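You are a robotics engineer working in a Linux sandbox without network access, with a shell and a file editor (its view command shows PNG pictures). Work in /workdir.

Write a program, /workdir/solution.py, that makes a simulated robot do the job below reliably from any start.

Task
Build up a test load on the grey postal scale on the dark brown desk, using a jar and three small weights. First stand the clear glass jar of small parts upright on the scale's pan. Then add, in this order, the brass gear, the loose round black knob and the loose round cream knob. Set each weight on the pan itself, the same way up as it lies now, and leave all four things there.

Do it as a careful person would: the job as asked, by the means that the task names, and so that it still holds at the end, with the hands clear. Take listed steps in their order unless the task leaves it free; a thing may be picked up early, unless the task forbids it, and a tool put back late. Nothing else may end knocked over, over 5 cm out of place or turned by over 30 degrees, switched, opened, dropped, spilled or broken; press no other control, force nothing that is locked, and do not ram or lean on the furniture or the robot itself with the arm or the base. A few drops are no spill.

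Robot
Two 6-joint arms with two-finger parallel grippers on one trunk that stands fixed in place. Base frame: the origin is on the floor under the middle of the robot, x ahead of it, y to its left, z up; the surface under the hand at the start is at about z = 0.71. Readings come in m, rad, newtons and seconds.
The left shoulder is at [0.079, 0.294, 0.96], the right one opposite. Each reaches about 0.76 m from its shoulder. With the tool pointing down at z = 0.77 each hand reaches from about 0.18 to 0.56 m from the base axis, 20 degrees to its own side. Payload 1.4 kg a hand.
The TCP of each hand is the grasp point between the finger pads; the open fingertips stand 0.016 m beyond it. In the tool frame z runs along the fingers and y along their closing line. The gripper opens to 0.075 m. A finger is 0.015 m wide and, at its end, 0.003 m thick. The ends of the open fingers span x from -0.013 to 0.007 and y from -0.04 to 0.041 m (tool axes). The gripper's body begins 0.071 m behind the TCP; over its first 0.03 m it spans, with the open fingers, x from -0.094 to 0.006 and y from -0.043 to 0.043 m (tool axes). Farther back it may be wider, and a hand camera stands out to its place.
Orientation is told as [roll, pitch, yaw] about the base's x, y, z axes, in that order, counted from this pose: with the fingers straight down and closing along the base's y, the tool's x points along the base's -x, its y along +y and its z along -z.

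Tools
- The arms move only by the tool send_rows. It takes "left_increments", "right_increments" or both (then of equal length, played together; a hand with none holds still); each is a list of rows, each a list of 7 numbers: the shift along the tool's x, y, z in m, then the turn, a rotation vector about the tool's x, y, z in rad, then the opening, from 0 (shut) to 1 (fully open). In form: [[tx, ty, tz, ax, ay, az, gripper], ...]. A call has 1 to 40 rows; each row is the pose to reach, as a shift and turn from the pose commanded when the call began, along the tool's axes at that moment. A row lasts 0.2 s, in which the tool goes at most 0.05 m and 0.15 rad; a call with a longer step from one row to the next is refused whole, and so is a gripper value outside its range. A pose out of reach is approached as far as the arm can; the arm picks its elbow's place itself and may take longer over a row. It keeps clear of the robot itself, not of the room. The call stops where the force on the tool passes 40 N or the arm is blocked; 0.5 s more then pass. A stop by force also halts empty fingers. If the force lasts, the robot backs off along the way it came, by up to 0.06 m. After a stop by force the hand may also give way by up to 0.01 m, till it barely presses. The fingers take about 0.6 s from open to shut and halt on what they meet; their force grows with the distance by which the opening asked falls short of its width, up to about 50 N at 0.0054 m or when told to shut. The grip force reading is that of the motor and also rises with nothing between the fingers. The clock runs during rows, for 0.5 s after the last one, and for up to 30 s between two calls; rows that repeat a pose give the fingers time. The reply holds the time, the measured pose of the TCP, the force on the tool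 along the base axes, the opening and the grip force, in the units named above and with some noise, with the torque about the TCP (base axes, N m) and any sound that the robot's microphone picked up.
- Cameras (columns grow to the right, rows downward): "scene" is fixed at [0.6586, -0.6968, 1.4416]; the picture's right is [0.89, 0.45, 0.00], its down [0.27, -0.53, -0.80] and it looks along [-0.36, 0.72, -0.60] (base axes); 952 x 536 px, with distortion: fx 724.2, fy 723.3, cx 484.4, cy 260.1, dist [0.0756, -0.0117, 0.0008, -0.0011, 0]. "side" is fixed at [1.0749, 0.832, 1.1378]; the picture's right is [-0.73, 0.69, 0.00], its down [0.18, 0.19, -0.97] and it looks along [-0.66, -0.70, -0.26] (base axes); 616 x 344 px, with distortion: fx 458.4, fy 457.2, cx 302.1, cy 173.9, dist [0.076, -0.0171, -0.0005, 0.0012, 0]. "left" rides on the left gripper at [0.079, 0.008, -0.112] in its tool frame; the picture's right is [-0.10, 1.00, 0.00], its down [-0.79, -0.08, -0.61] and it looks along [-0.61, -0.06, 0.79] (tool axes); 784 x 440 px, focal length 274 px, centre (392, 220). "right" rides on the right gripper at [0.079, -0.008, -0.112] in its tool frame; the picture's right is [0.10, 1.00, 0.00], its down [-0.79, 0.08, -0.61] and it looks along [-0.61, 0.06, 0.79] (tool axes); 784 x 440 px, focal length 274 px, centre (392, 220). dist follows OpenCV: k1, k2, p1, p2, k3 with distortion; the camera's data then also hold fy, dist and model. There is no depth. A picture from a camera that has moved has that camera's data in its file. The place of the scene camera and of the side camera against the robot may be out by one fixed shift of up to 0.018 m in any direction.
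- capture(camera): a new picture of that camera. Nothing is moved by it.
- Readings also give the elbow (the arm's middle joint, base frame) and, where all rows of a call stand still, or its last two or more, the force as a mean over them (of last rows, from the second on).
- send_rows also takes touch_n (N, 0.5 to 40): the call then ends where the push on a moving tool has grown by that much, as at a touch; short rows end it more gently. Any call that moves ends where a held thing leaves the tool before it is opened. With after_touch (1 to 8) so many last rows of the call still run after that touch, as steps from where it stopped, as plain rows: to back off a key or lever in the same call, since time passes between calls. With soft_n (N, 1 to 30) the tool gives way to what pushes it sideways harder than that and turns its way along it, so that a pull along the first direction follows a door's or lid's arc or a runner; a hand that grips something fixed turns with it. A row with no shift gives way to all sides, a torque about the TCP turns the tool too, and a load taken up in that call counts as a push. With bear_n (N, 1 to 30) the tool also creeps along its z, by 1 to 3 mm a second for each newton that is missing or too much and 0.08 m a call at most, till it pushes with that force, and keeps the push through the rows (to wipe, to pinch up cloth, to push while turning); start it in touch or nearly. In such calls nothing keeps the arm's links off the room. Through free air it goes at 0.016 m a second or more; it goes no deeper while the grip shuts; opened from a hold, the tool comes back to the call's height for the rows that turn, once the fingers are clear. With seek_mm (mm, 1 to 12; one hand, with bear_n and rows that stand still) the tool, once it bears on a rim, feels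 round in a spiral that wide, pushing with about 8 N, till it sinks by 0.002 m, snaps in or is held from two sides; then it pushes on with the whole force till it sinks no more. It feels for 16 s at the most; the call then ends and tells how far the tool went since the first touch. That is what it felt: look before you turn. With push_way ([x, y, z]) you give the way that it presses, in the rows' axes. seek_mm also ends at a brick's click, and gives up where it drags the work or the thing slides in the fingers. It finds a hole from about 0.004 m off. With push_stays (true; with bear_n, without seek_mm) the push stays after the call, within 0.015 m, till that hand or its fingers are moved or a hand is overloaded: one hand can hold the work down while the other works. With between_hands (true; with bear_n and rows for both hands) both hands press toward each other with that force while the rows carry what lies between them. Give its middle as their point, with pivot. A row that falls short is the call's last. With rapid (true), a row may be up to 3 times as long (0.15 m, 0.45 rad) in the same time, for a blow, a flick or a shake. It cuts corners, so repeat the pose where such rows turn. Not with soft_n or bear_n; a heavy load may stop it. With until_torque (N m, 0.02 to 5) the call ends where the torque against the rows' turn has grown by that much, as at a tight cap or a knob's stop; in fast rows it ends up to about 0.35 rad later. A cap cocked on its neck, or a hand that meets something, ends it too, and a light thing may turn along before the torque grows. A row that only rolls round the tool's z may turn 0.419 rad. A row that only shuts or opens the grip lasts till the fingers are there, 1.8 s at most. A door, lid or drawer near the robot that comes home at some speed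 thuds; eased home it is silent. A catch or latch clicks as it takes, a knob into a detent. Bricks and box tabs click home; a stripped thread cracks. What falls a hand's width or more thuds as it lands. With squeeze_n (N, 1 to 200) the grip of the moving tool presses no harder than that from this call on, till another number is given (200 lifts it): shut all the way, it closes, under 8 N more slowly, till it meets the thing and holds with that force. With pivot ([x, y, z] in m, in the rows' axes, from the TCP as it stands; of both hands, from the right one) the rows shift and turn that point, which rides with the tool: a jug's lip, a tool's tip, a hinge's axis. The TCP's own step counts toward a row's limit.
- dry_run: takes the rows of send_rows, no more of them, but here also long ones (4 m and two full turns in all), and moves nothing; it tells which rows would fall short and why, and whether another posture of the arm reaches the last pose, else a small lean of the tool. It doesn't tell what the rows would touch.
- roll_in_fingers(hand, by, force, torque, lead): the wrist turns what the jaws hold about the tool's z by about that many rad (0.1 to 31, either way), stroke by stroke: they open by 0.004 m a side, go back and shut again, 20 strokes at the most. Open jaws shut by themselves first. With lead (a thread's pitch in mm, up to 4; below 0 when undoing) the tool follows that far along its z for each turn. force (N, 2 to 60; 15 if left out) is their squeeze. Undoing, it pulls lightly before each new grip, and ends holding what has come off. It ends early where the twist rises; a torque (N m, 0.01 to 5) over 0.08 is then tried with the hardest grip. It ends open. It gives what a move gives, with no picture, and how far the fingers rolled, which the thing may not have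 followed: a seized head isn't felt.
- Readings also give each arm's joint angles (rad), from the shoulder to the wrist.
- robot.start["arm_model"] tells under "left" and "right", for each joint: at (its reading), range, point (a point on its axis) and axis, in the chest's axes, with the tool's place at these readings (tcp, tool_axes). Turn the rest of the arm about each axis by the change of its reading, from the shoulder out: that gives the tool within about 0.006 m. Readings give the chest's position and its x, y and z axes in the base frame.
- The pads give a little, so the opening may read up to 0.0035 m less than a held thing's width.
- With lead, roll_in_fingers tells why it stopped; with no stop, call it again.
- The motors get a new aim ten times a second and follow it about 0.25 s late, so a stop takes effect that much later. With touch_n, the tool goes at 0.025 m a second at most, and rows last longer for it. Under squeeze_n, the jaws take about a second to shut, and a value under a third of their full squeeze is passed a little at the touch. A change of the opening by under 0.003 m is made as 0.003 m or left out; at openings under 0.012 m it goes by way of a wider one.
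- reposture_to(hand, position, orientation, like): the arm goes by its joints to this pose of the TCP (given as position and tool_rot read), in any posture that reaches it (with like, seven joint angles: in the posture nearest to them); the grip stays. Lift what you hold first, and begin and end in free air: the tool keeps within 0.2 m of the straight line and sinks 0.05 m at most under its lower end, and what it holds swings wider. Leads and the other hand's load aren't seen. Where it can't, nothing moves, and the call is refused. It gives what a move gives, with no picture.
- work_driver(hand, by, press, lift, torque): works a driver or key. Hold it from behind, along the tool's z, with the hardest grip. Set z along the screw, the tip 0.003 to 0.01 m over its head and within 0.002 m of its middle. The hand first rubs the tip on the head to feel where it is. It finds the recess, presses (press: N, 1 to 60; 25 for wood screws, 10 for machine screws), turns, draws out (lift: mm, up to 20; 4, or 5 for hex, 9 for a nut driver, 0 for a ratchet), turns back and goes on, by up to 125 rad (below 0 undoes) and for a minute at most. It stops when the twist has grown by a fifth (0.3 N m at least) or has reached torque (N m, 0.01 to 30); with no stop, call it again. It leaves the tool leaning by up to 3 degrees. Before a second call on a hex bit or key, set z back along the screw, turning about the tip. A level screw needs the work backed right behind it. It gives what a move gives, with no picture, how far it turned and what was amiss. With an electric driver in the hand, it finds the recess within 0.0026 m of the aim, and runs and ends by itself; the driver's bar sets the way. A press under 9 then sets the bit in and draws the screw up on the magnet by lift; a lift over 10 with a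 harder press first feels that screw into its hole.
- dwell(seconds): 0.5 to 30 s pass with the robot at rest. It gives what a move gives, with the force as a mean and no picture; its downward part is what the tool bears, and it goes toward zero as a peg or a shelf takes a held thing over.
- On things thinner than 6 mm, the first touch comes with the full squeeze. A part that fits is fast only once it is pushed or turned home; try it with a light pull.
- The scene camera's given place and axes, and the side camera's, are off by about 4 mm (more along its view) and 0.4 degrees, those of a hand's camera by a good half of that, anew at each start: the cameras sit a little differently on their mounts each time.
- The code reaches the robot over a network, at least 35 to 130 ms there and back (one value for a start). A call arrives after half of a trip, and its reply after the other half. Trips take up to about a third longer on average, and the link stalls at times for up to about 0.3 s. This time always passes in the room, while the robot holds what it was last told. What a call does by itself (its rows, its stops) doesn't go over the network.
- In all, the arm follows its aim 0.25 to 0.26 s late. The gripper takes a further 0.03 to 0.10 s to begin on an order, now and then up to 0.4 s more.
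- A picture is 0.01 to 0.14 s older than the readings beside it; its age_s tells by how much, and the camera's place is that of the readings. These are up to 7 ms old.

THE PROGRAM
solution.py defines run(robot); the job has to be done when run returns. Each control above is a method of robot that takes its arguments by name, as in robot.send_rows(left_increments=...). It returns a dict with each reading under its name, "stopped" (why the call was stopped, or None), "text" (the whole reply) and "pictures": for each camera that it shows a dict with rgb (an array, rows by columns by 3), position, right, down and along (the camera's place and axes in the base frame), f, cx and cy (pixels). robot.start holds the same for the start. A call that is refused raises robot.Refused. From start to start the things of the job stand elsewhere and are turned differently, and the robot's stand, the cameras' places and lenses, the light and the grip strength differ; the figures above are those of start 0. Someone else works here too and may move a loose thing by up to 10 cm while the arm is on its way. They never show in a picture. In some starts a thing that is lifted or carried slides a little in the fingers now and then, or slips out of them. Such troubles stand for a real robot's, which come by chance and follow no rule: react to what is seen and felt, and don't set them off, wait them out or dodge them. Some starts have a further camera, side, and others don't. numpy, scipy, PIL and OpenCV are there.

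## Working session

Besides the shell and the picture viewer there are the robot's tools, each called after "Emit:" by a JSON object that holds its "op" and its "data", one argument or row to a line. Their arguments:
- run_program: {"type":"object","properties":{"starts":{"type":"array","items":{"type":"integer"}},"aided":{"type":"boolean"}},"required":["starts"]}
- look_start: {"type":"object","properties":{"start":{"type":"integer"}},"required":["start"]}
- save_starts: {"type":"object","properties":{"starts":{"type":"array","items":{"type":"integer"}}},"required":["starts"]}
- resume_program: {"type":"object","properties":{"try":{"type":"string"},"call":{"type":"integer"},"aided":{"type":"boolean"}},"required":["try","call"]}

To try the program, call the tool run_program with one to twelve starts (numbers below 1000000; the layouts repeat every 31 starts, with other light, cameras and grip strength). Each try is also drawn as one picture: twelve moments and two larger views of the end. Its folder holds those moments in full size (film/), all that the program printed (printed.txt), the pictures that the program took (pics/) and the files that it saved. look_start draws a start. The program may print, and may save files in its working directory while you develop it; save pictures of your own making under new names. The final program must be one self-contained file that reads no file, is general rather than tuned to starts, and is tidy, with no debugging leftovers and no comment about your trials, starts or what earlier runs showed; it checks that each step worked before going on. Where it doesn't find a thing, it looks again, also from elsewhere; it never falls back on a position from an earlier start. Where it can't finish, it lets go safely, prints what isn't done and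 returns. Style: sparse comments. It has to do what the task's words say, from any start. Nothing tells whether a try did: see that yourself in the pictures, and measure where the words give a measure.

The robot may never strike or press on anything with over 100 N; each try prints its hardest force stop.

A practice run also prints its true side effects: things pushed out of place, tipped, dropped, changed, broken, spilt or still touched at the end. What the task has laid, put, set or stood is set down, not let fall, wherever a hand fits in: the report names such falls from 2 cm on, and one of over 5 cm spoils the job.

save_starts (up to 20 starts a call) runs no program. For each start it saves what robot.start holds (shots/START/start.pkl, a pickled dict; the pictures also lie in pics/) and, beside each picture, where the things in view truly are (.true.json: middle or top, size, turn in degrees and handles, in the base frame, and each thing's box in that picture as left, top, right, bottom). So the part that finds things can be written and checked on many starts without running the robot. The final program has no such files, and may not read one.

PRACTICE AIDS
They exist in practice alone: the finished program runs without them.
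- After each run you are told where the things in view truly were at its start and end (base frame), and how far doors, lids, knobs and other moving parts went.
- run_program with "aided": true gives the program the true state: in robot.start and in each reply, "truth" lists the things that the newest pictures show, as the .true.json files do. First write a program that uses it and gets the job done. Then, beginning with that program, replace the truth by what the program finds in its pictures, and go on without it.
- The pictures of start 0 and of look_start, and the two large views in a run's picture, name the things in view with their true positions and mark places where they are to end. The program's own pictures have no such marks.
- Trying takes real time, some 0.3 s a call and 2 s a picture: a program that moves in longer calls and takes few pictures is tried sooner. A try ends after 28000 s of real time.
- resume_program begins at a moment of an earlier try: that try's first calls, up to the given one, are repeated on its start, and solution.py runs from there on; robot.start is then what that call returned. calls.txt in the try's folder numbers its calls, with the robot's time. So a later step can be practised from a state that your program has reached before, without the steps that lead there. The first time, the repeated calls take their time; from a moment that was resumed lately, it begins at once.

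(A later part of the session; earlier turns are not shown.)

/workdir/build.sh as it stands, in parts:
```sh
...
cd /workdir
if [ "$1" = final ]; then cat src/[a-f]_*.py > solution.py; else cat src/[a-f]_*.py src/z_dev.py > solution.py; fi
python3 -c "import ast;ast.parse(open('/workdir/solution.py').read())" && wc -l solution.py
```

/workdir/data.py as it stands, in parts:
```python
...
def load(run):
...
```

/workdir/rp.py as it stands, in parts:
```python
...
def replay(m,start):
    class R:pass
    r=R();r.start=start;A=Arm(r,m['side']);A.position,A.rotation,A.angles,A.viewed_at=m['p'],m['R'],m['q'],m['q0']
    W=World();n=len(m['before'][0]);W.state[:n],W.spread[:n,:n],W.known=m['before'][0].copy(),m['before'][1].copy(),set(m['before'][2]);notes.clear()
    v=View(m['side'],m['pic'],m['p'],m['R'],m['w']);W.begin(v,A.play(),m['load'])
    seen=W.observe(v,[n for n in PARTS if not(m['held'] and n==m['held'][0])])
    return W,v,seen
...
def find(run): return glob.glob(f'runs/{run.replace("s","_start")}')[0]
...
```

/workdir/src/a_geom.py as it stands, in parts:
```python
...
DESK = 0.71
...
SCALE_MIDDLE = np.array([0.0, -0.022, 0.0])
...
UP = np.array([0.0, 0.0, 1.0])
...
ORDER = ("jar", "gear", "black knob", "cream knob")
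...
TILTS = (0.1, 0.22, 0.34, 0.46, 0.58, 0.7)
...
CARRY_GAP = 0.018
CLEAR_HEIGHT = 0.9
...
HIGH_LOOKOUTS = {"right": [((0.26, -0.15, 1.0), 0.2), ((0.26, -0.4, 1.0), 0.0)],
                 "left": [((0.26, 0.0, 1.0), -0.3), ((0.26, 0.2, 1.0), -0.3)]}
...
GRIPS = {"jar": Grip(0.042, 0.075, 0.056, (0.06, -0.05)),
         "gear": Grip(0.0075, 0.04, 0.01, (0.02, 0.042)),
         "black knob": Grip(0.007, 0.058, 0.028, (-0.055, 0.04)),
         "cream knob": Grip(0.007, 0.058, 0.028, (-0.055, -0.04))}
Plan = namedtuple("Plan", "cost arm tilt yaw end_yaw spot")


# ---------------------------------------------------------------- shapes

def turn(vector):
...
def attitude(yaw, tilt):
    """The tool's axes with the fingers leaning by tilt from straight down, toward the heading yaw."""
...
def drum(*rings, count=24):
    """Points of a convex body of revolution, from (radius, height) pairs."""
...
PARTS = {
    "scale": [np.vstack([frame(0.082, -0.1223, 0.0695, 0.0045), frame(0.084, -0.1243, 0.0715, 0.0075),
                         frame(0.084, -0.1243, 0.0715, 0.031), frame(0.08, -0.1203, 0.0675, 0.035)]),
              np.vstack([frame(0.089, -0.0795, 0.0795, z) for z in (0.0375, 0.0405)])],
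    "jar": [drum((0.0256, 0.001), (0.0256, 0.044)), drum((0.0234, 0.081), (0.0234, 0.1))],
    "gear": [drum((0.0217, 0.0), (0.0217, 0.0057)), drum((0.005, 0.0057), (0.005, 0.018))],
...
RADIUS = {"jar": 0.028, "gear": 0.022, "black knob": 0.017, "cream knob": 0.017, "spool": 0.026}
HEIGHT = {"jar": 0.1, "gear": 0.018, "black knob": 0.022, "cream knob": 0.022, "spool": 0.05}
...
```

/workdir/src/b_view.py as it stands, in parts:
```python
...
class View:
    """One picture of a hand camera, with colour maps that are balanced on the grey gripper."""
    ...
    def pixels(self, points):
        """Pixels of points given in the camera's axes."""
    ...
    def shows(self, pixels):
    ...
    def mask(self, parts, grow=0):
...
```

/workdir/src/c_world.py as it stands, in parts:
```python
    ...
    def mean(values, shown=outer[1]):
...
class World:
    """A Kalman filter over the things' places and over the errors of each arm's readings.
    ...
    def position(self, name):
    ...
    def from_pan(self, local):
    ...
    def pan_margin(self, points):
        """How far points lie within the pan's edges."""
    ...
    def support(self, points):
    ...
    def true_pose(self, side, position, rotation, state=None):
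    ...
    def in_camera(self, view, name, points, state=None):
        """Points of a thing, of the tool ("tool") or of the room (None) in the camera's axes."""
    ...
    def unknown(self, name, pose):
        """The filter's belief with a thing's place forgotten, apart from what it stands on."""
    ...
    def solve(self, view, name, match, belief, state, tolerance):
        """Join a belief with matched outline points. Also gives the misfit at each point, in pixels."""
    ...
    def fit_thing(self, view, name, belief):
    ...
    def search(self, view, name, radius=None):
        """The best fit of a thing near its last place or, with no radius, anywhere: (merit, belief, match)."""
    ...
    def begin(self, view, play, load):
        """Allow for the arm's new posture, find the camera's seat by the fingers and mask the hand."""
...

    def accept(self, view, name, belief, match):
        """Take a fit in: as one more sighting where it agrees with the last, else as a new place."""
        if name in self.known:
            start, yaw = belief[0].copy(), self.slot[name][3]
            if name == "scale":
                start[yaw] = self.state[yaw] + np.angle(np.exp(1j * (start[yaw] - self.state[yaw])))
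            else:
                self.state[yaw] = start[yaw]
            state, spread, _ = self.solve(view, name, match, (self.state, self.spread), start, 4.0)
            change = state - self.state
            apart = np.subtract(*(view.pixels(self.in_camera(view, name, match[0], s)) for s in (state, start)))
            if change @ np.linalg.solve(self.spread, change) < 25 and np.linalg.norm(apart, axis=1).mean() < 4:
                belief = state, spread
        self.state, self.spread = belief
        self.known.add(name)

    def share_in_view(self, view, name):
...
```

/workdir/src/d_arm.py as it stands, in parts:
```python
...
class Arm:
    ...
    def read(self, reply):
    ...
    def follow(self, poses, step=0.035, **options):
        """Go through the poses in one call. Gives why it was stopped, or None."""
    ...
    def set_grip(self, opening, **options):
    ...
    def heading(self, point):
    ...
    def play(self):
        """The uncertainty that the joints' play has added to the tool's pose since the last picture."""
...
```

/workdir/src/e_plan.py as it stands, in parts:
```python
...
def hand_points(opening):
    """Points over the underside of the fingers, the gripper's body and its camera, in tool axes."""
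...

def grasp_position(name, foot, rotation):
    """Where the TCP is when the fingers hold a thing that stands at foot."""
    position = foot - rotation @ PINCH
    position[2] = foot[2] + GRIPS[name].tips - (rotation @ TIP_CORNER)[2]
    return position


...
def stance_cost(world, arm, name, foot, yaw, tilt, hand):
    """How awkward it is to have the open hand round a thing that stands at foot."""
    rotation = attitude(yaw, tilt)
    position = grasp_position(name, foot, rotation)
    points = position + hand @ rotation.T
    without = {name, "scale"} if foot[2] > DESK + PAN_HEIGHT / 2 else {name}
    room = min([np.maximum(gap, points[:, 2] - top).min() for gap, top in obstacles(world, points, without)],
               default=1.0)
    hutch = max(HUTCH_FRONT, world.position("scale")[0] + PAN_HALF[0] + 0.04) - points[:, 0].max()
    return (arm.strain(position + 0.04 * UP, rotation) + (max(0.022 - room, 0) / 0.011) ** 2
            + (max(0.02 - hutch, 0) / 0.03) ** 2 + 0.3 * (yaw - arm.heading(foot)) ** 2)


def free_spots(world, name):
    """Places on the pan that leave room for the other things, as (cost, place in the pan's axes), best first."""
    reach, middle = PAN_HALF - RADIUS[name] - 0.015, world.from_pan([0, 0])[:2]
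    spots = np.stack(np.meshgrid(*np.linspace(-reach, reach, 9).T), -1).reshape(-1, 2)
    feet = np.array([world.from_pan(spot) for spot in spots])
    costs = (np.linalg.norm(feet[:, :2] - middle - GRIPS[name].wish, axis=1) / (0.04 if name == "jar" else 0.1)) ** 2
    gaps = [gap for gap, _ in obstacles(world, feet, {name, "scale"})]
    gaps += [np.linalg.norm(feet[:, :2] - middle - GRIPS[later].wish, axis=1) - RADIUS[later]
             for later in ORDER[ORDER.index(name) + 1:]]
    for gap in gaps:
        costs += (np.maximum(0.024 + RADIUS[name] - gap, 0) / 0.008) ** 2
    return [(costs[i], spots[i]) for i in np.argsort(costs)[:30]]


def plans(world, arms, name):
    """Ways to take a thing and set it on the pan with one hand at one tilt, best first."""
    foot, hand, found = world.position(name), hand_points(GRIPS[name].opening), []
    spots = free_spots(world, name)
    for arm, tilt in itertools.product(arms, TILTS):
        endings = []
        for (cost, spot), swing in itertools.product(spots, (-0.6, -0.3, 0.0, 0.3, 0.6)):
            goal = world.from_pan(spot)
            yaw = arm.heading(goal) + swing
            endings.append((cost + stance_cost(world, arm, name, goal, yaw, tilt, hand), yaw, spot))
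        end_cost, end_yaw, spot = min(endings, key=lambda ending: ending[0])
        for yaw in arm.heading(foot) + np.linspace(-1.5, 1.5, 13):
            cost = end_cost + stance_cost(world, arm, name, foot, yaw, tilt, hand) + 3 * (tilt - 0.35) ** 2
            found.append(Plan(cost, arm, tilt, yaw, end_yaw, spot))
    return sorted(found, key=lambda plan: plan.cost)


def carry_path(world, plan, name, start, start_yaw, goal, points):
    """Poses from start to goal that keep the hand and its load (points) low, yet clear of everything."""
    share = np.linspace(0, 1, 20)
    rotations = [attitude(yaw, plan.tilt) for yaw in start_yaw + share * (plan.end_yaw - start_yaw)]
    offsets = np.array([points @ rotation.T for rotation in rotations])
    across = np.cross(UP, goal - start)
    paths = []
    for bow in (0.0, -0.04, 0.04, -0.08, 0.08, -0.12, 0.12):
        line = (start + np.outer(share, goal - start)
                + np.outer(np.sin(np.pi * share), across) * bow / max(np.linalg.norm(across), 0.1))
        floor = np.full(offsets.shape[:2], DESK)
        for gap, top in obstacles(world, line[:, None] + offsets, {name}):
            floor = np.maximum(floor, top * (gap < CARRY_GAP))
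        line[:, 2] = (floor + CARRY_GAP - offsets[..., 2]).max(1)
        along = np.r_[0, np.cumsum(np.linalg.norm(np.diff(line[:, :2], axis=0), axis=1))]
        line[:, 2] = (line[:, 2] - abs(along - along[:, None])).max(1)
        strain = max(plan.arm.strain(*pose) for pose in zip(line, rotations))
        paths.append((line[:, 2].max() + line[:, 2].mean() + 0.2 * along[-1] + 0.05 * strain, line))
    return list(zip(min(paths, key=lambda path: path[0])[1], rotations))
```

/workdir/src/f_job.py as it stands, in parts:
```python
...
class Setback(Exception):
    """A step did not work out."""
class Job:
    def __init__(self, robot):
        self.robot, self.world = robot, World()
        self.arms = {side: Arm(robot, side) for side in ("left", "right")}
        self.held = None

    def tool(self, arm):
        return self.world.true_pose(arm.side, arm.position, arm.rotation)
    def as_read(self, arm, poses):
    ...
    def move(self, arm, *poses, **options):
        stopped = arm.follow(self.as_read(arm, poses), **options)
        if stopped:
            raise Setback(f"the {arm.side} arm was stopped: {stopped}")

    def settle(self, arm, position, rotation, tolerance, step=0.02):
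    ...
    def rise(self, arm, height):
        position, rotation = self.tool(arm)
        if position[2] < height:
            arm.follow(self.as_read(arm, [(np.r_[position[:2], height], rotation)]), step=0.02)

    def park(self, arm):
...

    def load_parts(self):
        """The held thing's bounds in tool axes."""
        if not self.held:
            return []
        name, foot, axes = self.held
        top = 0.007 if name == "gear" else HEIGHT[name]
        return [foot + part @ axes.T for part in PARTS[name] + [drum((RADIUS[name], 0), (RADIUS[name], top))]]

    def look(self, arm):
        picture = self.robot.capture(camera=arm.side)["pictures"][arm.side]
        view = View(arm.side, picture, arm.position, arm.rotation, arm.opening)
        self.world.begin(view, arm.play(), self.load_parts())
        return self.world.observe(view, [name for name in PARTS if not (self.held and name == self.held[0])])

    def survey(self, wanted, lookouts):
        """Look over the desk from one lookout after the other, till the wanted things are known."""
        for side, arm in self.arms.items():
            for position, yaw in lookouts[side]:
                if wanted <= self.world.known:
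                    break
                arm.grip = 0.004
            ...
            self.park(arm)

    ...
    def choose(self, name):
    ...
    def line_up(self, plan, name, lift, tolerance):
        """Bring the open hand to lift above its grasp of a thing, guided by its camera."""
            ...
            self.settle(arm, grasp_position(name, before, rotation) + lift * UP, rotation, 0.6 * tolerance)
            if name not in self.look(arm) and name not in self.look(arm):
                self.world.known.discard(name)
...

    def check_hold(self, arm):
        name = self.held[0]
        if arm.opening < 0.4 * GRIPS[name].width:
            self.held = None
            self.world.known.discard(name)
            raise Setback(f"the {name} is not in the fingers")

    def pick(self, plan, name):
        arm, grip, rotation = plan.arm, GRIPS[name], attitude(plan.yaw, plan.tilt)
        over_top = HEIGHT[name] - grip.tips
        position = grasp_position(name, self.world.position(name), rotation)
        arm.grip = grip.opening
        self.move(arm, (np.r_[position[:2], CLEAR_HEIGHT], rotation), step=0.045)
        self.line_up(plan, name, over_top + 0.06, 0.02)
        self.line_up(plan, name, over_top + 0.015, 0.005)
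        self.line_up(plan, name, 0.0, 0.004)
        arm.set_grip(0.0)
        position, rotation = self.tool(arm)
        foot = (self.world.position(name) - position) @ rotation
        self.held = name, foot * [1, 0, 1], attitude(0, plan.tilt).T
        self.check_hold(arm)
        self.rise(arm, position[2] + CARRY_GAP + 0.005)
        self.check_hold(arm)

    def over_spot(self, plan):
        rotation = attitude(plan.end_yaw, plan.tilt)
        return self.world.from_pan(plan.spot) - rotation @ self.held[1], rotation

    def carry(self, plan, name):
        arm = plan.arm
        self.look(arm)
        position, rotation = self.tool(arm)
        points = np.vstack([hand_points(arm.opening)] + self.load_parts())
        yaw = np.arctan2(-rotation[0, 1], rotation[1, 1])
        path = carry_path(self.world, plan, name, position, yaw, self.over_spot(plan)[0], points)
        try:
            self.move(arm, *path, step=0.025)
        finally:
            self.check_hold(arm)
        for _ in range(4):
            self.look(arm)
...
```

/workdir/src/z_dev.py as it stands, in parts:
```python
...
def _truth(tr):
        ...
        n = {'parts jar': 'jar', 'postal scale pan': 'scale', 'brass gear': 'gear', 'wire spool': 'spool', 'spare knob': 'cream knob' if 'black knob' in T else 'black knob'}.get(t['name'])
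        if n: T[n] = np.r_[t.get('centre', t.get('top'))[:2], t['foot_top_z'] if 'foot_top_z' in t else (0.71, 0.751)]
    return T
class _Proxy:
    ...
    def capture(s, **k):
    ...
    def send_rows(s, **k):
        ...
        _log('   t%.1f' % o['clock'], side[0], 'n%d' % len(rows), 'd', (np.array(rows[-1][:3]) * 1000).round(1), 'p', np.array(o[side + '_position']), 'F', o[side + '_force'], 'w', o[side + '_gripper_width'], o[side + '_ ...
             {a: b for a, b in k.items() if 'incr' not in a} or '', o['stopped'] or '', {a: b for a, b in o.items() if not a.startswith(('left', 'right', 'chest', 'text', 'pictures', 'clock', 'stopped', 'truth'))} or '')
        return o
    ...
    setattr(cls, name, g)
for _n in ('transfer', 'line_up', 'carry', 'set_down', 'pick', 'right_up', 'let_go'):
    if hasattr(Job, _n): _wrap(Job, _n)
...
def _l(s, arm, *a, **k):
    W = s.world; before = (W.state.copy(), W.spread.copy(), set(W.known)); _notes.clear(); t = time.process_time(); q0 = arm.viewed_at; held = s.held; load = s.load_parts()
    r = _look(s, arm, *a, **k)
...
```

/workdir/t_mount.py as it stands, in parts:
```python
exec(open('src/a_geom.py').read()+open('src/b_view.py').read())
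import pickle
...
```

View /workdir/v/a.jpg

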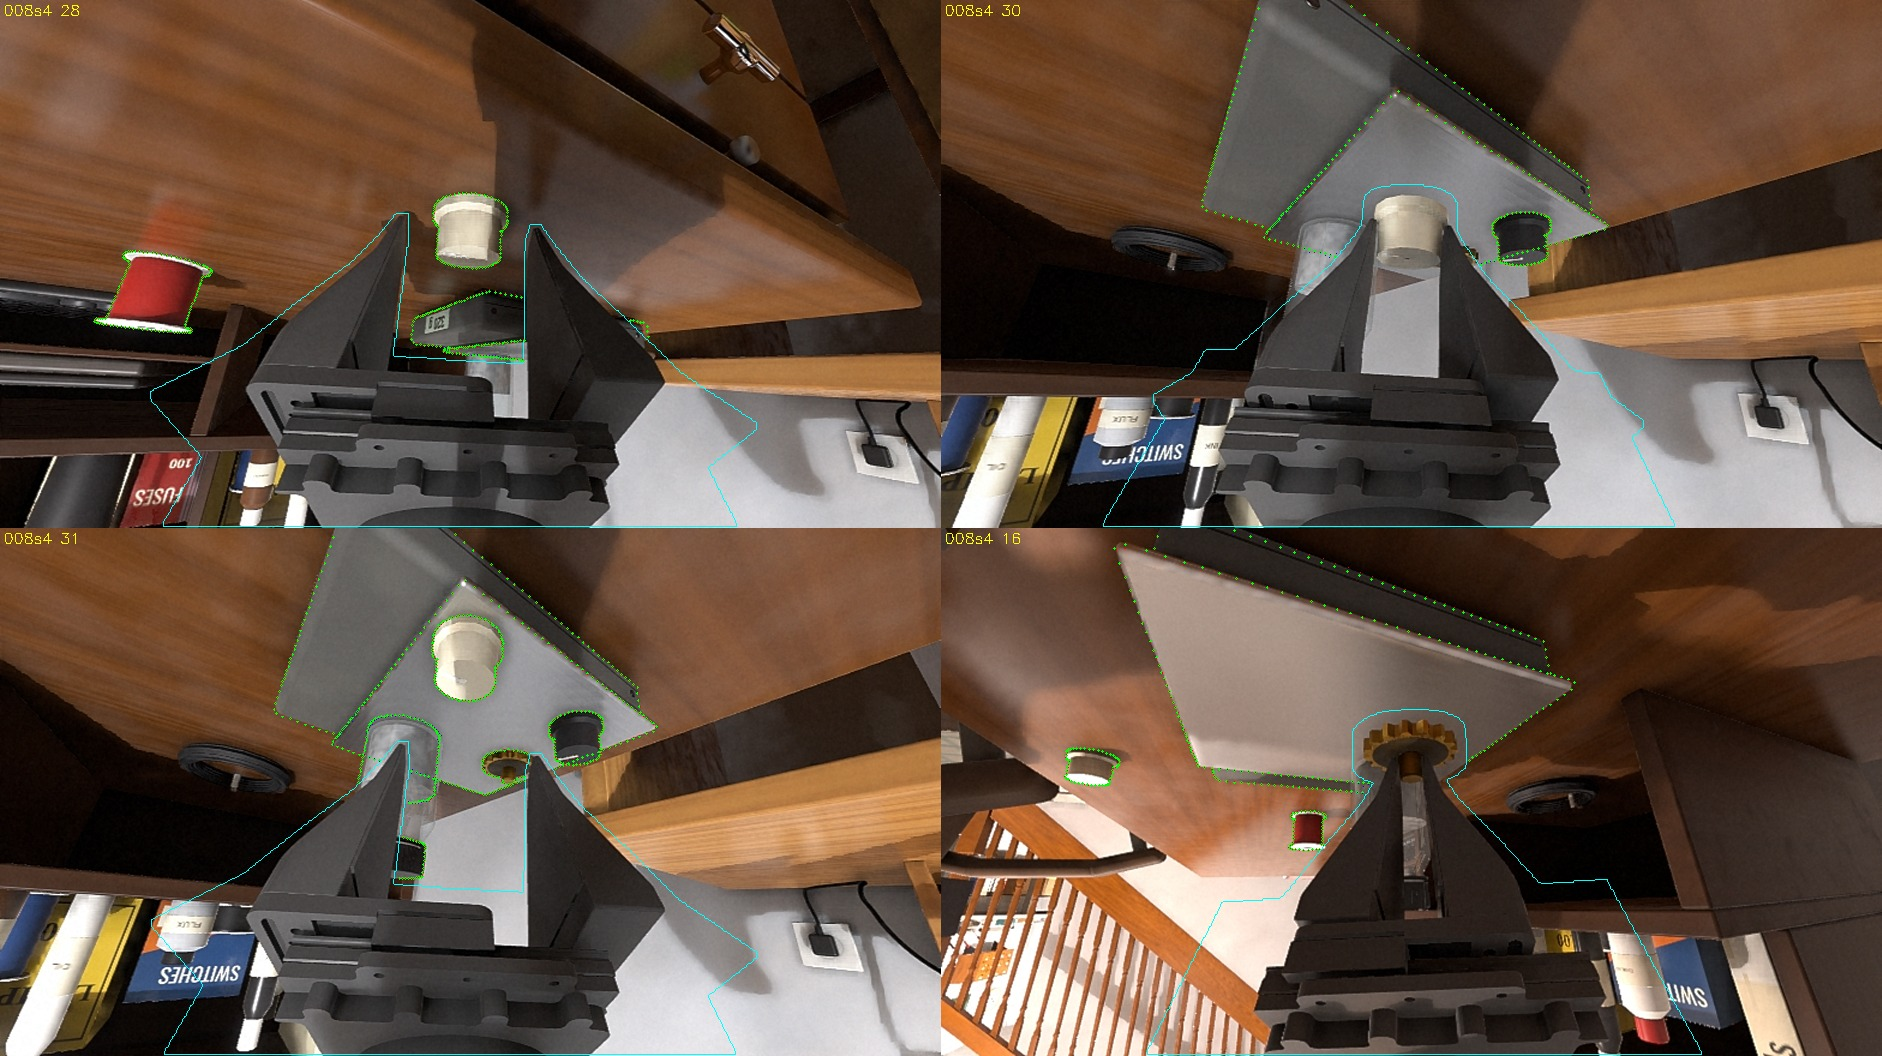

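```bash
cd /workdir && cat > t_yaw.py <<'EOF'
import sys;sys.argv=sys.argv[:1]+sys.argv[1:]
from rp import *
rec=[]
for run in sys.argv[1:]:
    M=load(run)
    for i,m in enumerate(M):
        if run.endswith('8_start5') and i>12:break
        W=World();W.state=m['state'].copy();W.spread=(M[i+1] if i+1<len(M) else m)['before'][1];W.known=m['known']
        v=View(m['side'],m['pic'],m['p'],m['R'],m['w']);W.begin(v,np.eye(6)*1e-5,m['load'])
        sh=W.share_in_view(v,'scale');d=v.position+v.rotation@v.mount-W.position('scale');el=d[2]/np.linalg.norm(d)
        if sh<0.6 or el<0.4:continue
        pose=W.state[W.slot['scale']];q=[]
        for k in range(4):
            trial = pose + [0, 0, 0, k * np.pi / 2];trial[:3] += (turn(UP * trial[3]) - turn(UP * pose[3])) @ -SCALE_MIDDLE
            q.append(W.fit_thing(v,'scale',W.unknown('scale',trial))[0])
        rec.append((round(q[0]-max(q[1:]),2),round(q[0],2),run[5:],i,round(sh,2),round(el,2)))
rec.sort();print(len(rec),np.percentile([r[0] for r in rec],[5,25,50]));[print(*r) for r in rec[:6]];print('survey',[float(r[0]) for r in rec if r[3]<4])
EOF
export OMP_NUM_THREADS=1; python3 t_yaw.py runs/007_* runs/008_start[03] & python3 t_yaw.py runs/008_start[4-7]; wait
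```

```text
69 [0.062 0.16  0.22 ]
0.03 0.78 008_start7 21 0.73 0.41
0.03 0.81 008_start4 19 0.78 0.56
0.05 0.73 008_start6 22 0.62 0.41
0.05 0.8 008_start6 20 0.69 0.45
0.08 0.79 008_start7 25 0.79 0.59
0.08 0.84 008_start6 19 0.86 0.58
survey [0.11, 0.18, 0.22, 0.24, 0.25, 0.25, 0.26, 0.27, 0.31, 0.32, 0.33, 0.33, 0.34, 0.34, 0.38, 0.39]
92 [0.05 0.14 0.2 ]
0.01 0.82 007_start1 23 0.61 0.41
0.03 0.78 007_start2 22 0.72 0.66
0.04 0.77 007_start2 21 0.67 0.6
0.04 0.84 007_start2 37 0.8 0.59
0.05 0.81 007_start2 28 0.76 0.62
0.05 0.82 007_start2 38 0.91 0.66
survey [0.19, 0.2, 0.24, 0.24, 0.27, 0.27, 0.27, 0.29, 0.3, 0.31, 0.34, 0.35, 0.35, 0.35, 0.37, 0.39]
```

```bash
cd /workdir && python3 - <<'EOF'
s=open('src/c_world.py').read()
a=s.index("    def accept(self")
s=s[:a]+'''    def joined(self, view, name, fitted, match):
        """The belief after one more sighting of a thing in its place; None if the fit disagrees with that."""
        prior, yaw = self.state.copy(), self.slot[name][3]
        if name != "scale":
            prior[yaw] = fitted[yaw]
        state, spread, _ = self.solve(view, name, match, (prior, self.spread), fitted, 4.0)
        change = state - prior
        apart = np.subtract(*(view.pixels(self.in_camera(view, name, match[0], s)) for s in (state, fitted)))
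        if change @ np.linalg.solve(self.spread, change) < 25 and np.linalg.norm(apart, axis=1).mean() < 4:
            return state, spread
        return None

    def exposure(self, view, name, state=None):
        """The share of a thing that the picture holds, and whether that is a plain view from above."""
        share = np.mean(view.shows(view.pixels(self.in_camera(view, name, np.vstack(PARTS[name]), state))))
        foot, above = self.in_camera(view, name, np.array([0 * UP, UP]), state)
        steepness = (foot - above) @ foot / np.linalg.norm(foot)
        return share, share > 0.7 and steepness > (0.5 if name == "scale" else 0.33)

    def locate(self, view, name):
        """Look for a thing where it was, then ever farther off. Only a plain view can give it a new place."""
        sure = 0.6 if name == "scale" else 0.68
        tries = [(None, sure)]
        if name in self.known:
            share, plain = self.exposure(view, name)
            tries = [(0, 0.62), (0.035, 0.5)] * int(share > 0.3) + [(0.14, sure if plain else 0.8)]
        for radius, least in tries:
            merit, belief, match = self.search(view, name, radius)
            if merit < least:
                continue
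            joined = name in self.known and self.joined(view, name, belief[0], match)
            if joined or (merit > (0.8 if radius == 0 else sure) and self.exposure(view, name, belief[0])[1]):
                self.state, self.spread = joined or belief
                self.known.add(name)
                return True
        return False

    def observe(self, view, names):
        """Update the scale and the named things from a picture. Gives those that it shows."""
        seen = {"scale"} if self.locate(view, "scale") else set()
        if "scale" in self.known:
            view.maps[..., 5] = view.mask([self.in_camera(view, "scale", part) for part in PARTS["scale"]], 2) > 0
        return seen | {name for name in names if self.locate(view, name)}
'''
open('src/c_world.py','w').write(s)

s=open('src/e_plan.py').read()
a=s.index("def plans");b=s.index("def carry_path")
s=s[:a]+'''def best_ending(world, arm, name, tilt):
    """The best way for an arm to set a thing on the pan at this tilt: (cost, yaw, spot)."""
    hand, endings = hand_points(GRIPS[name].opening), []
    for (cost, spot), swing in itertools.product(free_spots(world, name), (-0.6, -0.3, 0.0, 0.3, 0.6)):
        goal = world.from_pan(spot)
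        yaw = arm.heading(goal) + swing
        endings.append((cost + stance_cost(world, arm, name, goal, yaw, tilt, hand), yaw, spot))
    return min(endings, key=lambda ending: ending[0])


def plans(world, arms, name):
    """Ways to take a thing and set it on the pan with one hand at one tilt, best first."""
    foot, hand, found = world.position(name), hand_points(GRIPS[name].opening), []
    for arm, tilt in itertools.product(arms, TILTS):
        end_cost, end_yaw, spot = best_ending(world, arm, name, tilt)
        for yaw in arm.heading(foot) + np.linspace(-1.5, 1.5, 13):
            cost = end_cost + stance_cost(world, arm, name, foot, yaw, tilt, hand) + 3 * (tilt - 0.35) ** 2
            found.append(Plan(cost, arm, tilt, yaw, end_yaw, spot))
    return sorted(found, key=lambda plan: plan.cost)


'''+s[b:]
s=s.replace('''def carry_path(world, plan, name, start, start_yaw, goal, points):
    """Poses from start to goal that keep the hand and its load (points) low, yet clear of everything."""
    share = np.linspace(0, 1, 20)
    rotations = [attitude(yaw, plan.tilt) for yaw in start_yaw + share * (plan.end_yaw - start_yaw)]
''','''def carry_path(world, arm, load, goal, yaw):
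    """Poses up to above goal that keep the hand and its load low, yet clear of everything."""
    start, rotation = world.true_pose(arm.side, arm.position, arm.rotation)
    share = np.linspace(0, 1, 20)
    rotations = [attitude(a, load.tilt) for a in np.linspace(np.arctan2(-rotation[0, 1], rotation[1, 1]), yaw, 20)]
    points = np.vstack([hand_points(arm.opening), *load_parts(load)])
''').replace("offsets, {name})","offsets, {load.name})").replace("plan.arm.strain","arm.strain")
s=s.replace('''def grasp_position''','''def load_parts(load):
    """The bounds of a held thing, in tool axes."""
    rim = [(RADIUS[load.name], z) for z in (0.0, 0.007 if load.name == "gear" else HEIGHT[load.name])]
    return [load.foot + part @ attitude(0, load.tilt) for part in (*PARTS[load.name], drum(*rim))]


def grasp_position''')
s=s.replace("RADIUS[name] - 0.015,","RADIUS[name] - 0.018,")
open('src/e_plan.py','w').write(s)
s=open('src/a_geom.py').read()
s=s.replace('''end_yaw spot")
''','''end_yaw spot")
# foot: in tool axes; tilt: that of the tool which holds it upright; origin: the TCP's place and yaw at the grasp.
Load = namedtuple("Load", "name foot tilt origin")
''').replace("(-0.055, 0.04)","(-0.05, 0.038)").replace("(-0.055, -0.04)","(-0.05, -0.038)").replace("(0.02, 0.042)","(0.02, 0.038)").replace("0.058, 0.028","0.058, 0.03")
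open('src/a_geom.py','w').write(s)

s=open('src/f_job.py').read()
a=s.index("    def load_parts");b=s.index("    def survey")
s=s[:a]+'''    def look(self, arm):
        picture = self.robot.capture(camera=arm.side)["pictures"][arm.side]
        view = View(arm.side, picture, arm.position, arm.rotation, arm.opening)
        self.world.begin(view, arm.play(), load_parts(self.held) if self.held else [])
        return self.world.observe(view, [name for name in RADIUS if not (self.held and name == self.held.name)])

'''+s[b:]
s=s.replace("if position[2] < height:","if position[2] < height - 0.01:")
s=s.replace("        self.held = None\n\n    def tool","        self.held, self.placed = None, []\n\n    def tool")
a=s.index("    def check_hold")
s=s[:a]+'''    def check_hold(self, arm):
        if self.held and arm.opening < 0.4 * GRIPS[self.held.name].width:
            name, self.held = self.held.name, None
            self.world.known.discard(name)
            raise Setback(f"the {name} is not in the fingers")

    def pick(self, plan, name):
        arm, grip, rotation = plan.arm, GRIPS[name], attitude(plan.yaw, plan.tilt)
        over_top = HEIGHT[name] - grip.tips
        position = grasp_position(name, self.world.position(name), rotation)
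        arm.grip = grip.opening
        self.move(arm, (np.r_[position[:2], CLEAR_HEIGHT], rotation), step=0.045)
        self.line_up(plan, name, over_top + 0.06, 0.02)
        self.line_up(plan, name, over_top + 0.015, 0.005)
        self.line_up(plan, name, 0.0, 0.004)
        arm.set_grip(0.0)
        position, rotation = self.tool(arm)
        foot = (self.world.position(name) - position) @ rotation
        self.held = Load(name, foot * [1, 0, 1], plan.tilt, (position, plan.yaw))
        self.check_hold(arm)
        self.move(arm, (position + (CARRY_GAP + 0.008) * UP, rotation), step=0.01)

    def carry(self, arm, goal, yaw):
        self.move(arm, *carry_path(self.world, arm, self.held, goal, yaw), step=0.025)

    def deliver(self, arm):
        """Carry the load over a free spot of the pan, as the hand's camera sees it, and set it down."""
        for _ in range(3):
            _, yaw, spot = best_ending(self.world, arm, self.held.name, self.held.tilt)
            rotation, scale = attitude(yaw, self.held.tilt), self.world.position("scale")
            self.carry(arm, self.world.from_pan(spot) - rotation @ self.held.foot, yaw)
            for _ in range(6):
                if not self.sees(arm, "scale"):
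                    self.world.known.discard("scale")
                    raise Setback("the scale is no longer where it was")
                if np.linalg.norm(self.world.position("scale") - scale) > 0.012:
                    break
                goal = self.world.from_pan(spot) - rotation @ self.held.foot
                way = self.tool(arm)[0] - goal
                if np.linalg.norm(way[:2]) < 0.005 and way[2] < 0.013:
                    return self.set_down(arm, goal[2])
                self.settle(arm, goal + 0.008 * UP, rotation, 0.003, step=0.006)
        raise Setback(f"the {self.held.name} did not line up with the pan")

    def set_down(self, arm, height):
        """Lower the load till the hand is held up, at about that height of the TCP, and let go."""
        pressed = 0.0
        for _ in range(10):
            position, rotation = self.tool(arm)
            if position[2] < height - 0.012:
                break
            drop = max(position[2] - height, 0.004)
            stopped = arm.follow(self.as_read(arm, [(position - drop * UP, rotation)]), step=0.003, touch_n=12)
            self.check_hold(arm)
            now = self.tool(arm)[0][2]
            short = drop - (position[2] - now)
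            pressed = pressed + short if short > 0.001 else 0.0
            if (position[2] - now < 0.0015 or stopped) and pressed > (0.003 if now < height + 0.002 else 0.009):
                return self.release(arm, min(pressed, 0.008))
        raise Setback(f"nothing was felt under the {self.held.name}")

    def release(self, arm, ease):
        """Take the pressure off by easing up, open the fingers and lift them clear."""
        position, rotation = self.tool(arm)
        name, foot = self.held.name, position + rotation @ self.held.foot
        self.move(arm, (position + ease * UP, rotation))
        arm.set_grip(GRIPS[name].opening)
        self.held = None
        self.world.state, self.world.spread = self.world.unknown(name, np.r_[foot[:2], self.world.support(foot), 0])
        self.rise(arm, foot[2] + HEIGHT[name] + 0.05)

    def withdraw(self, arm):
        """Put back what the hand still holds, look from above and clear the desk."""
        if self.held:
            try:
                goal, yaw = self.held.origin
                self.carry(arm, goal, yaw)
                self.look(arm)
                self.set_down(arm, goal[2])
            except Setback:
                self.let_go(arm)
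        self.rise(arm, CLEAR_HEIGHT)
        self.look(arm)
        self.park(arm)

    def let_go(self, arm):
        """Lower the load onto whatever is under it and open the fingers."""
        if self.held:
            position, rotation = self.tool(arm)
            position[2] = DESK - 0.005 - (rotation @ self.held.foot)[2]
            arm.follow(self.as_read(arm, [(position, rotation)]), step=0.005, touch_n=12)
            arm.set_grip(GRIPS[self.held.name].opening)
            self.world.known.discard(self.held.name)
            self.held = None

    def on_pan(self, name):
        return name in self.world.known and self.world.pan_margin(self.world.position(name)) > RADIUS[name] + 0.004

    def transfer(self, name):
        self.find(name)
        plan = self.choose(name)
        try:
            self.pick(plan, name)
            self.look(plan.arm)
            self.deliver(plan.arm)
            if not self.sees(plan.arm, name):
                self.world.known.discard(name)
        finally:
            self.withdraw(plan.arm)
        self.find(name)
        self.placed.append(name)

    def build(self):
        for arm in self.arms.values():
            self.park(arm)
        self.survey({"all"}, HIGH_LOOKOUTS)
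        for _ in range(14):
            self.placed = list(itertools.takewhile(self.on_pan, self.placed))
            if len(self.placed) == len(ORDER):
                return
            try:
                self.transfer(ORDER[len(self.placed)])
            except Setback as setback:
                print(setback)


def run(robot):
    Job(robot).build()
'''
s=s.replace('''        stopped = arm.follow(self.as_read(arm, poses), **options)
''','''        stopped = arm.follow(self.as_read(arm, poses), **options)
        self.check_hold(arm)
''')
s=s.replace("if name not in self.look(arm) and name not in self.look(arm):","if not self.sees(arm, name):")
s=s.replace('''    def survey(''','''    def sees(self, arm, name):
        return name in self.look(arm) or name in self.look(arm)

    def survey(''')
open('src/f_job.py','w').write(s)
s=open('src/z_dev.py').read()
s=s.replace("load = s.load_parts()","load = load_parts(held) if held else []").replace("'right_up',","'right_up', 'release', 'withdraw', 'deliver',")
s=s.replace("if n: T[n] =","if n and not (n == 'spool' and t['centre'][2] > 0.85): T[n] =")
s=s.replace("o['stopped'] or ''","(o['stopped'] or '')[:110]")
open('src/z_dev.py','w').write(s)
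s=open('rp.py').read().replace("[n for n in PARTS if not(","[n for n in RADIUS if not(");open('rp.py','w').write(s)
s=open('data.py').read().replace("if n: T[n]","if n and not (n=='spool' and t['centre'][2]>0.85): T[n]");open('data.py','w').write(s)
EOF
./build.sh
```

```text
956 solution.py
```

Emit:
{"op": "run_program", "data": {
  "starts": [5,8,9,10,11,12],
  "aided": true
}}

```text
start 5: the program ran to its end; ended at 281 s after 239 calls; force stops 0; side effects: scale was pushed out of place; picture: runs/009_start5/film.png
truly, at the start (base frame, m): parts jar middle [0.555, -0.381, 0.76], turned -122.0 degrees; postal scale pan top [0.53, -0.122, 0.751], turned 0.0 degrees; brass gear middle [0.298, 0.117, 0.719], turned 94.0 degrees; spare knob middle [0.379, -0.174, 0.721], turned 100.0 degrees; spare knob middle [0.333, -0.281, 0.721], turned -48.0 degrees; postal scale middle [0.53, -0.144, 0.73], turned 0.0 degrees; desk left writing slide middle [0.534, 0.0, 0.661], slid to 0.0 (shut 0.0, open 0.3); wire spool middle [0.55, -0.467, 0.735], turned 0.0 degrees; desk left top drawer middle [0.504, 0.0, 0.557], slid to 0.0 (shut 0.0, open 0.38); seat cloth middle [0.074, -0.639, 0.554], its own corners [[0.23, -0.798, 0.554], [0.231, -0.496, 0.554], [-0.072, -0.487, 0.554], [-0.074, -0.789, 0.554]], 100% lying open
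truly, at the end (base frame, m): parts jar middle [0.567, -0.189, 0.801], turned -47.0 degrees; postal scale pan top [0.524, -0.193, 0.751], turned 3.0 degrees; brass gear middle [0.524, -0.231, 0.76], turned 59.0 degrees; spare knob middle [0.471, -0.149, 0.762], turned 127.0 degrees; spare knob middle [0.474, -0.218, 0.762], turned -56.0 degrees; gooseneck lamp power switch middle [0.314, 0.674, 0.961], turned to -0.0 degrees (shut 0.0, open 18.0); postal scale middle [0.524, -0.216, 0.73], turned 3.0 degrees; book middle [0.05, 0.45, 0.671], turned 3.0 degrees; wire spool middle [0.55, -0.467, 0.735], turned 0.0 degrees; gooseneck lamp middle [0.253, 0.72, 1.122], turned 0.0 degrees; book middle [0.05, 0.45, 0.647], turned 0.0 degrees
truly, parts that move: desk left writing slide slides from 0 (shut) to 300 (open) mm: 0 at the start, 0 to 0 on the way, 0 at the end; desk left top drawer slides from 0 (shut) to 380 (open) mm: 0 at the start, 0 to 0 on the way, 0 at the end; gooseneck lamp power switch turns from 0 (shut) to 18 (open) degrees: -0 at the start, -0 to -0 on the way, -0 at the end; desk lamp power switch turns from 0 (shut) to 18 (open) degrees: -0 at the start, -0 to -0 on the way, -0 at the end; desk left file drawer slides from 0 (shut) to 400 (open) mm: 0 at the start, 0 to 0 on the way, 0 at the end; desk speaker volume knob turns from 0 (shut) to 180 (open) degrees: 0 at the start, 0 to 0 on the way, 0 at the end
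the scale is no longer where it was

start 8: the program ran to its end; ended at 137 s after 125 calls; force stops 0; side effects: none; picture: runs/009_start8/film.png
truly, at the start (base frame, m): parts jar middle [0.421, -0.32, 0.76], turned -29.0 degrees; postal scale pan top [0.582, -0.065, 0.751], turned 0.0 degrees; brass gear middle [0.367, 0.096, 0.719], turned -116.0 degrees; spare knob middle [0.382, 0.029, 0.721], turned 73.0 degrees; spare knob middle [0.44, -0.108, 0.721], turned -118.0 degrees; postal scale middle [0.582, -0.087, 0.73], turned 0.0 degrees; desk left writing slide middle [0.534, -0.05, 0.661], slid to 0.0 (shut 0.0, open 0.3); desk left top drawer middle [0.504, -0.05, 0.557], slid to 0.0 (shut 0.0, open 0.38); bottle of cement middle [0.76, -0.01, 0.912], turned -90.0 degrees
truly, at the end (base frame, m): parts jar middle [0.635, -0.098, 0.801], turned 5.0 degrees; postal scale pan top [0.582, -0.065, 0.751], turned 0.0 degrees; brass gear middle [0.598, -0.031, 0.76], turned -126.0 degrees; spare knob middle [0.53, -0.03, 0.762], turned 56.0 degrees; spare knob middle [0.53, -0.108, 0.762], turned -108.0 degrees; book middle [0.05, 0.4, 0.671], turned 3.0 degrees; book middle [0.05, 0.4, 0.647], turned 0.0 degrees; stiff coiled cable middle [0.26, 0.7, 0.825], turned 140.0 degrees; wire spool middle [0.602, -0.41, 0.735], turned 0.0 degrees; stiff coiled cable middle [0.26, 0.7, 0.803], turned 70.0 degrees
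truly, parts that move: desk left writing slide slides from 0 (shut) to 300 (open) mm: 0 at the start, 0 to 0 on the way, 0 at the end; desk left top drawer slides from 0 (shut) to 380 (open) mm: 0 at the start, 0 to 0 on the way, 0 at the end; desk left file drawer slides from 0 (shut) to 400 (open) mm: 0 at the start, 0 to 0 on the way, 0 at the end; gooseneck lamp power switch turns from 0 (shut) to 18 (open) degrees: -0 at the start, -0 to -0 on the way, -0 at the end
the jar has moved

start 9: the program ran to its end; ended at 146 s after 125 calls; force stops 0; side effects: none; picture: runs/009_start9/film.png
truly, at the start (base frame, m): parts jar middle [0.348, -0.343, 0.76], turned 128.0 degrees; postal scale pan top [0.53, -0.08, 0.751], turned 0.0 degrees; brass gear middle [0.368, 0.011, 0.719], turned -40.0 degrees; spare knob middle [0.318, -0.062, 0.721], turned -122.0 degrees; spare knob middle [0.396, -0.073, 0.721], turned 165.0 degrees; postal scale middle [0.53, -0.102, 0.73], turned 0.0 degrees; wire spool middle [0.55, -0.425, 0.735], turned 0.0 degrees; bottle of varnish middle [0.76, -0.19, 0.917], turned -90.0 degrees; oil pen middle [0.765, -0.14, 0.942], turned -90.0 degrees; desk left top drawer middle [0.504, 0.0, 0.557], slid to 0.0 (shut 0.0, open 0.38); bottle of cement middle [0.76, 0.04, 0.912], turned -90.0 degrees; felt pen middle [0.77, -0.36, 0.966], turned 180.0 degrees; tin of flux middle [0.76, -0.075, 0.9], turned -90.0 degrees; bottle of ink middle [0.765, -0.005, 0.935], turned -90.0 degrees
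truly, at the end (base frame, m): parts jar middle [0.577, -0.114, 0.801], turned 157.0 degrees; postal scale pan top [0.53, -0.08, 0.751], turned 0.0 degrees; brass gear middle [0.544, -0.042, 0.76], turned -39.0 degrees; spare knob middle [0.477, -0.046, 0.762], turned -133.0 degrees; spare knob middle [0.477, -0.122, 0.762], turned 167.0 degrees; gooseneck lamp power switch middle [0.314, 0.674, 0.961], turned to -0.0 degrees (shut 0.0, open 18.0); wire spool middle [0.55, -0.425, 0.735], turned 0.0 degrees; book middle [0.05, 0.45, 0.671], turned 3.0 degrees; postal scale middle [0.53, -0.102, 0.73], turned 0.0 degrees; gooseneck lamp middle [0.253, 0.72, 1.122], turned 0.0 degrees; book middle [0.05, 0.45, 0.647], turned 0.0 degrees
truly, parts that move: desk left top drawer slides from 0 (shut) to 380 (open) mm: 0 at the start, 0 to 0 on the way, 0 at the end; gooseneck lamp power switch turns from 0 (shut) to 18 (open) degrees: -0 at the start, -0 to -0 on the way, -0 at the end; desk left writing slide slides from 0 (shut) to 300 (open) mm: 0 at the start, 0 to 0 on the way, 0 at the end; desk speaker volume knob turns from 0 (shut) to 180 (open) degrees: 0 at the start, 0 to 0 on the way, 0 at the end; desk left file drawer slides from 0 (shut) to 400 (open) mm: 0 at the start, 0 to 0 on the way, 0 at the end
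the gear has moved

start 10: the program ran to its end; ended at 159 s after 147 calls; force stops 0; side effects: none; picture: runs/009_start10/film.png
truly, at the start (base frame, m): parts jar middle [0.504, -0.213, 0.76], turned 120.0 degrees; postal scale pan top [0.442, -0.015, 0.751], turned 0.0 degrees; brass gear middle [0.43, 0.147, 0.719], turned -170.0 degrees; spare knob middle [0.293, -0.058, 0.721], turned 51.0 degrees; spare knob middle [0.251, -0.222, 0.721], turned -34.0 degrees; postal scale middle [0.442, -0.037, 0.73], turned 0.0 degrees; wire spool middle [0.462, -0.36, 0.735], turned 0.0 degrees; bottle of varnish middle [0.71, -0.19, 0.917], turned -90.0 degrees; oil pen middle [0.715, -0.14, 0.942], turned -90.0 degrees; felt pen middle [0.72, -0.36, 0.966], turned 180.0 degrees; tin of flux middle [0.71, -0.075, 0.9], turned -90.0 degrees; felt pen middle [0.745, -0.336, 0.966], turned 90.0 degrees; pen cup middle [0.745, -0.36, 0.925], turned 0.0 degrees; felt pen middle [0.745, -0.384, 0.966], turned -90.0 degrees
truly, at the end (base frame, m): parts jar middle [0.486, -0.048, 0.801], turned 150.0 degrees; postal scale pan top [0.442, -0.015, 0.751], turned 0.0 degrees; brass gear middle [0.458, 0.022, 0.76], turned 145.0 degrees; spare knob middle [0.39, 0.028, 0.762], turned 69.0 degrees; spare knob middle [0.393, -0.06, 0.762], turned 21.0 degrees; wire spool middle [0.462, -0.36, 0.735], turned 0.0 degrees; gooseneck lamp power switch middle [0.264, 0.674, 0.961], turned to -0.0 degrees (shut 0.0, open 18.0); postal scale middle [0.442, -0.038, 0.73], turned 0.0 degrees; gooseneck lamp middle [0.203, 0.72, 1.122], turned 0.0 degrees; desk speaker volume knob middle [0.12, 0.725, 0.962], turned to 0.0 degrees (shut 0.0, open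 180.0)
truly, parts that move: gooseneck lamp power switch turns from 0 (shut) to 18 (open) degrees: -0 at the start, -0 to -0 on the way, -0 at the end; desk speaker volume knob turns from 0 (shut) to 180 (open) degrees: 0 at the start, 0 to 0 on the way, 0 at the end; desk left writing slide slides from 0 (shut) to 300 (open) mm: 0 at the start, 0 to 0 on the way, 0 at the end; desk left top drawer slides from 0 (shut) to 380 (open) mm: 0 at the start, 0 to 0 on the way, 0 at the end; desk left file drawer slides from 0 (shut) to 400 (open) mm: 0 at the start, 0 to 0 on the way, 0 at the end
the jar is no longer where it was
the cream knob is no longer where it was

start 11: the program ran to its end; ended at 138 s after 124 calls; force stops 0; side effects: none; picture: runs/009_start11/film.png
truly, at the start (base frame, m): parts jar middle [0.386, -0.224, 0.76], turned -99.0 degrees; postal scale pan top [0.508, -0.015, 0.751], turned 0.0 degrees; brass gear middle [0.351, 0.161, 0.719], turned -113.0 degrees; spare knob middle [0.334, -0.019, 0.721], turned 71.0 degrees; spare knob middle [0.299, -0.252, 0.721], turned -139.0 degrees; postal scale middle [0.508, -0.037, 0.73], turned 0.0 degrees; wire spool middle [0.528, -0.36, 0.735], turned 0.0 degrees; bottle of varnish middle [0.71, -0.19, 0.917], turned -90.0 degrees; oil pen middle [0.715, -0.14, 0.942], turned -90.0 degrees; tin of flux middle [0.71, -0.075, 0.9], turned -90.0 degrees; bottle of ink middle [0.715, -0.005, 0.935], turned -90.0 degrees; pen cup middle [0.745, -0.36, 0.925], turned 0.0 degrees; bottle of cement middle [0.71, 0.04, 0.912], turned -90.0 degrees; desk left top drawer middle [0.454, 0.0, 0.557], slid to 0.0 (shut 0.0, open 0.38)
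truly, at the end (base frame, m): parts jar middle [0.557, -0.045, 0.801], turned -85.0 degrees; postal scale pan top [0.508, -0.015, 0.751], turned 0.0 degrees; brass gear middle [0.524, 0.024, 0.76], turned -109.0 degrees; spare knob middle [0.459, 0.024, 0.762], turned 64.0 degrees; spare knob middle [0.458, -0.055, 0.762], turned 180.0 degrees; wire spool middle [0.528, -0.36, 0.735], turned 0.0 degrees; gooseneck lamp power switch middle [0.264, 0.674, 0.961], turned to -0.0 degrees (shut 0.0, open 18.0); gooseneck lamp middle [0.203, 0.72, 1.122], turned 0.0 degrees
truly, parts that move: desk left top drawer slides from 0 (shut) to 380 (open) mm: 0 at the start, 0 to 0 on the way, 0 at the end; gooseneck lamp power switch turns from 0 (shut) to 18 (open) degrees: -0 at the start, -0 to -0 on the way, -0 at the end; desk speaker volume knob turns from 0 (shut) to 180 (open) degrees: 0 at the start, 0 to 0 on the way, 0 at the end; desk left writing slide slides from 0 (shut) to 300 (open) mm: 0 at the start, 0 to 0 on the way, 0 at the end; desk left file drawer slides from 0 (shut) to 400 (open) mm: 0 at the start, 0 to 0 on the way, 0 at the end
the gear has moved

start 12: the program ran to its end; ended at 344 s after 417 calls; force stops 0; side effects: none; picture: runs/009_start12/film.png
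truly, at the start (base frame, m): parts jar middle [0.419, -0.262, 0.76], turned -31.0 degrees; postal scale pan top [0.53, 0.083, 0.751], turned 0.0 degrees; brass gear middle [0.372, 0.199, 0.719], turned 177.0 degrees; spare knob middle [0.394, 0.057, 0.721], turned 178.0 degrees; spare knob middle [0.427, -0.154, 0.721], turned 166.0 degrees; postal scale middle [0.53, 0.061, 0.73], turned 0.0 degrees; wire spool middle [0.55, -0.262, 0.735], turned 0.0 degrees; desk left writing slide middle [0.534, 0.05, 0.661], slid to 0.0 (shut 0.0, open 0.3); bottle of varnish middle [0.76, -0.14, 0.917], turned -90.0 degrees; bottle of cement middle [0.76, 0.09, 0.912], turned -90.0 degrees; oil pen middle [0.765, -0.09, 0.942], turned -90.0 degrees; desk left top drawer middle [0.504, 0.05, 0.557], slid to 0.0 (shut 0.0, open 0.38); bottle of ink middle [0.765, 0.045, 0.935], turned -90.0 degrees; tin of flux middle [0.76, -0.025, 0.9], turned -90.0 degrees
truly, at the end (base frame, m): parts jar middle [0.342, -0.222, 0.76], turned -35.0 degrees; postal scale pan top [0.53, 0.083, 0.751], turned 0.0 degrees; brass gear middle [0.372, 0.199, 0.719], turned 177.0 degrees; spare knob middle [0.394, 0.057, 0.721], turned 178.0 degrees; spare knob middle [0.427, -0.154, 0.721], turned 166.0 degrees; wire spool middle [0.55, -0.262, 0.735], turned 0.0 degrees; gooseneck lamp power switch middle [0.314, 0.724, 0.961], turned to -0.0 degrees (shut 0.0, open 18.0); postal scale middle [0.53, 0.061, 0.73], turned 0.0 degrees
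truly, parts that move: desk left writing slide slides from 0 (shut) to 300 (open) mm: 0 at the start, 0 to 0 on the way, 0 at the end; desk left top drawer slides from 0 (shut) to 380 (open) mm: 0 at the start, 0 to 0 on the way, 0 at the end; gooseneck lamp power switch turns from 0 (shut) to 18 (open) degrees: -0 at the start, -0 to -0 on the way, -0 at the end
the jar is no longer where it was
the jar is no longer where it was
the hand did not line up with the jar
the hand did not line up with the jar
the hand did not line up with the jar
the hand did not line up with the jar
the hand did not line up with the jar
the hand did not line up with the jar
the hand did not line up with the jar
the hand did not line up with the jar
the hand did not line up with the jar
the hand did not line up with the jar
the hand did not line up with the jar
the hand did not line up with the jar
```

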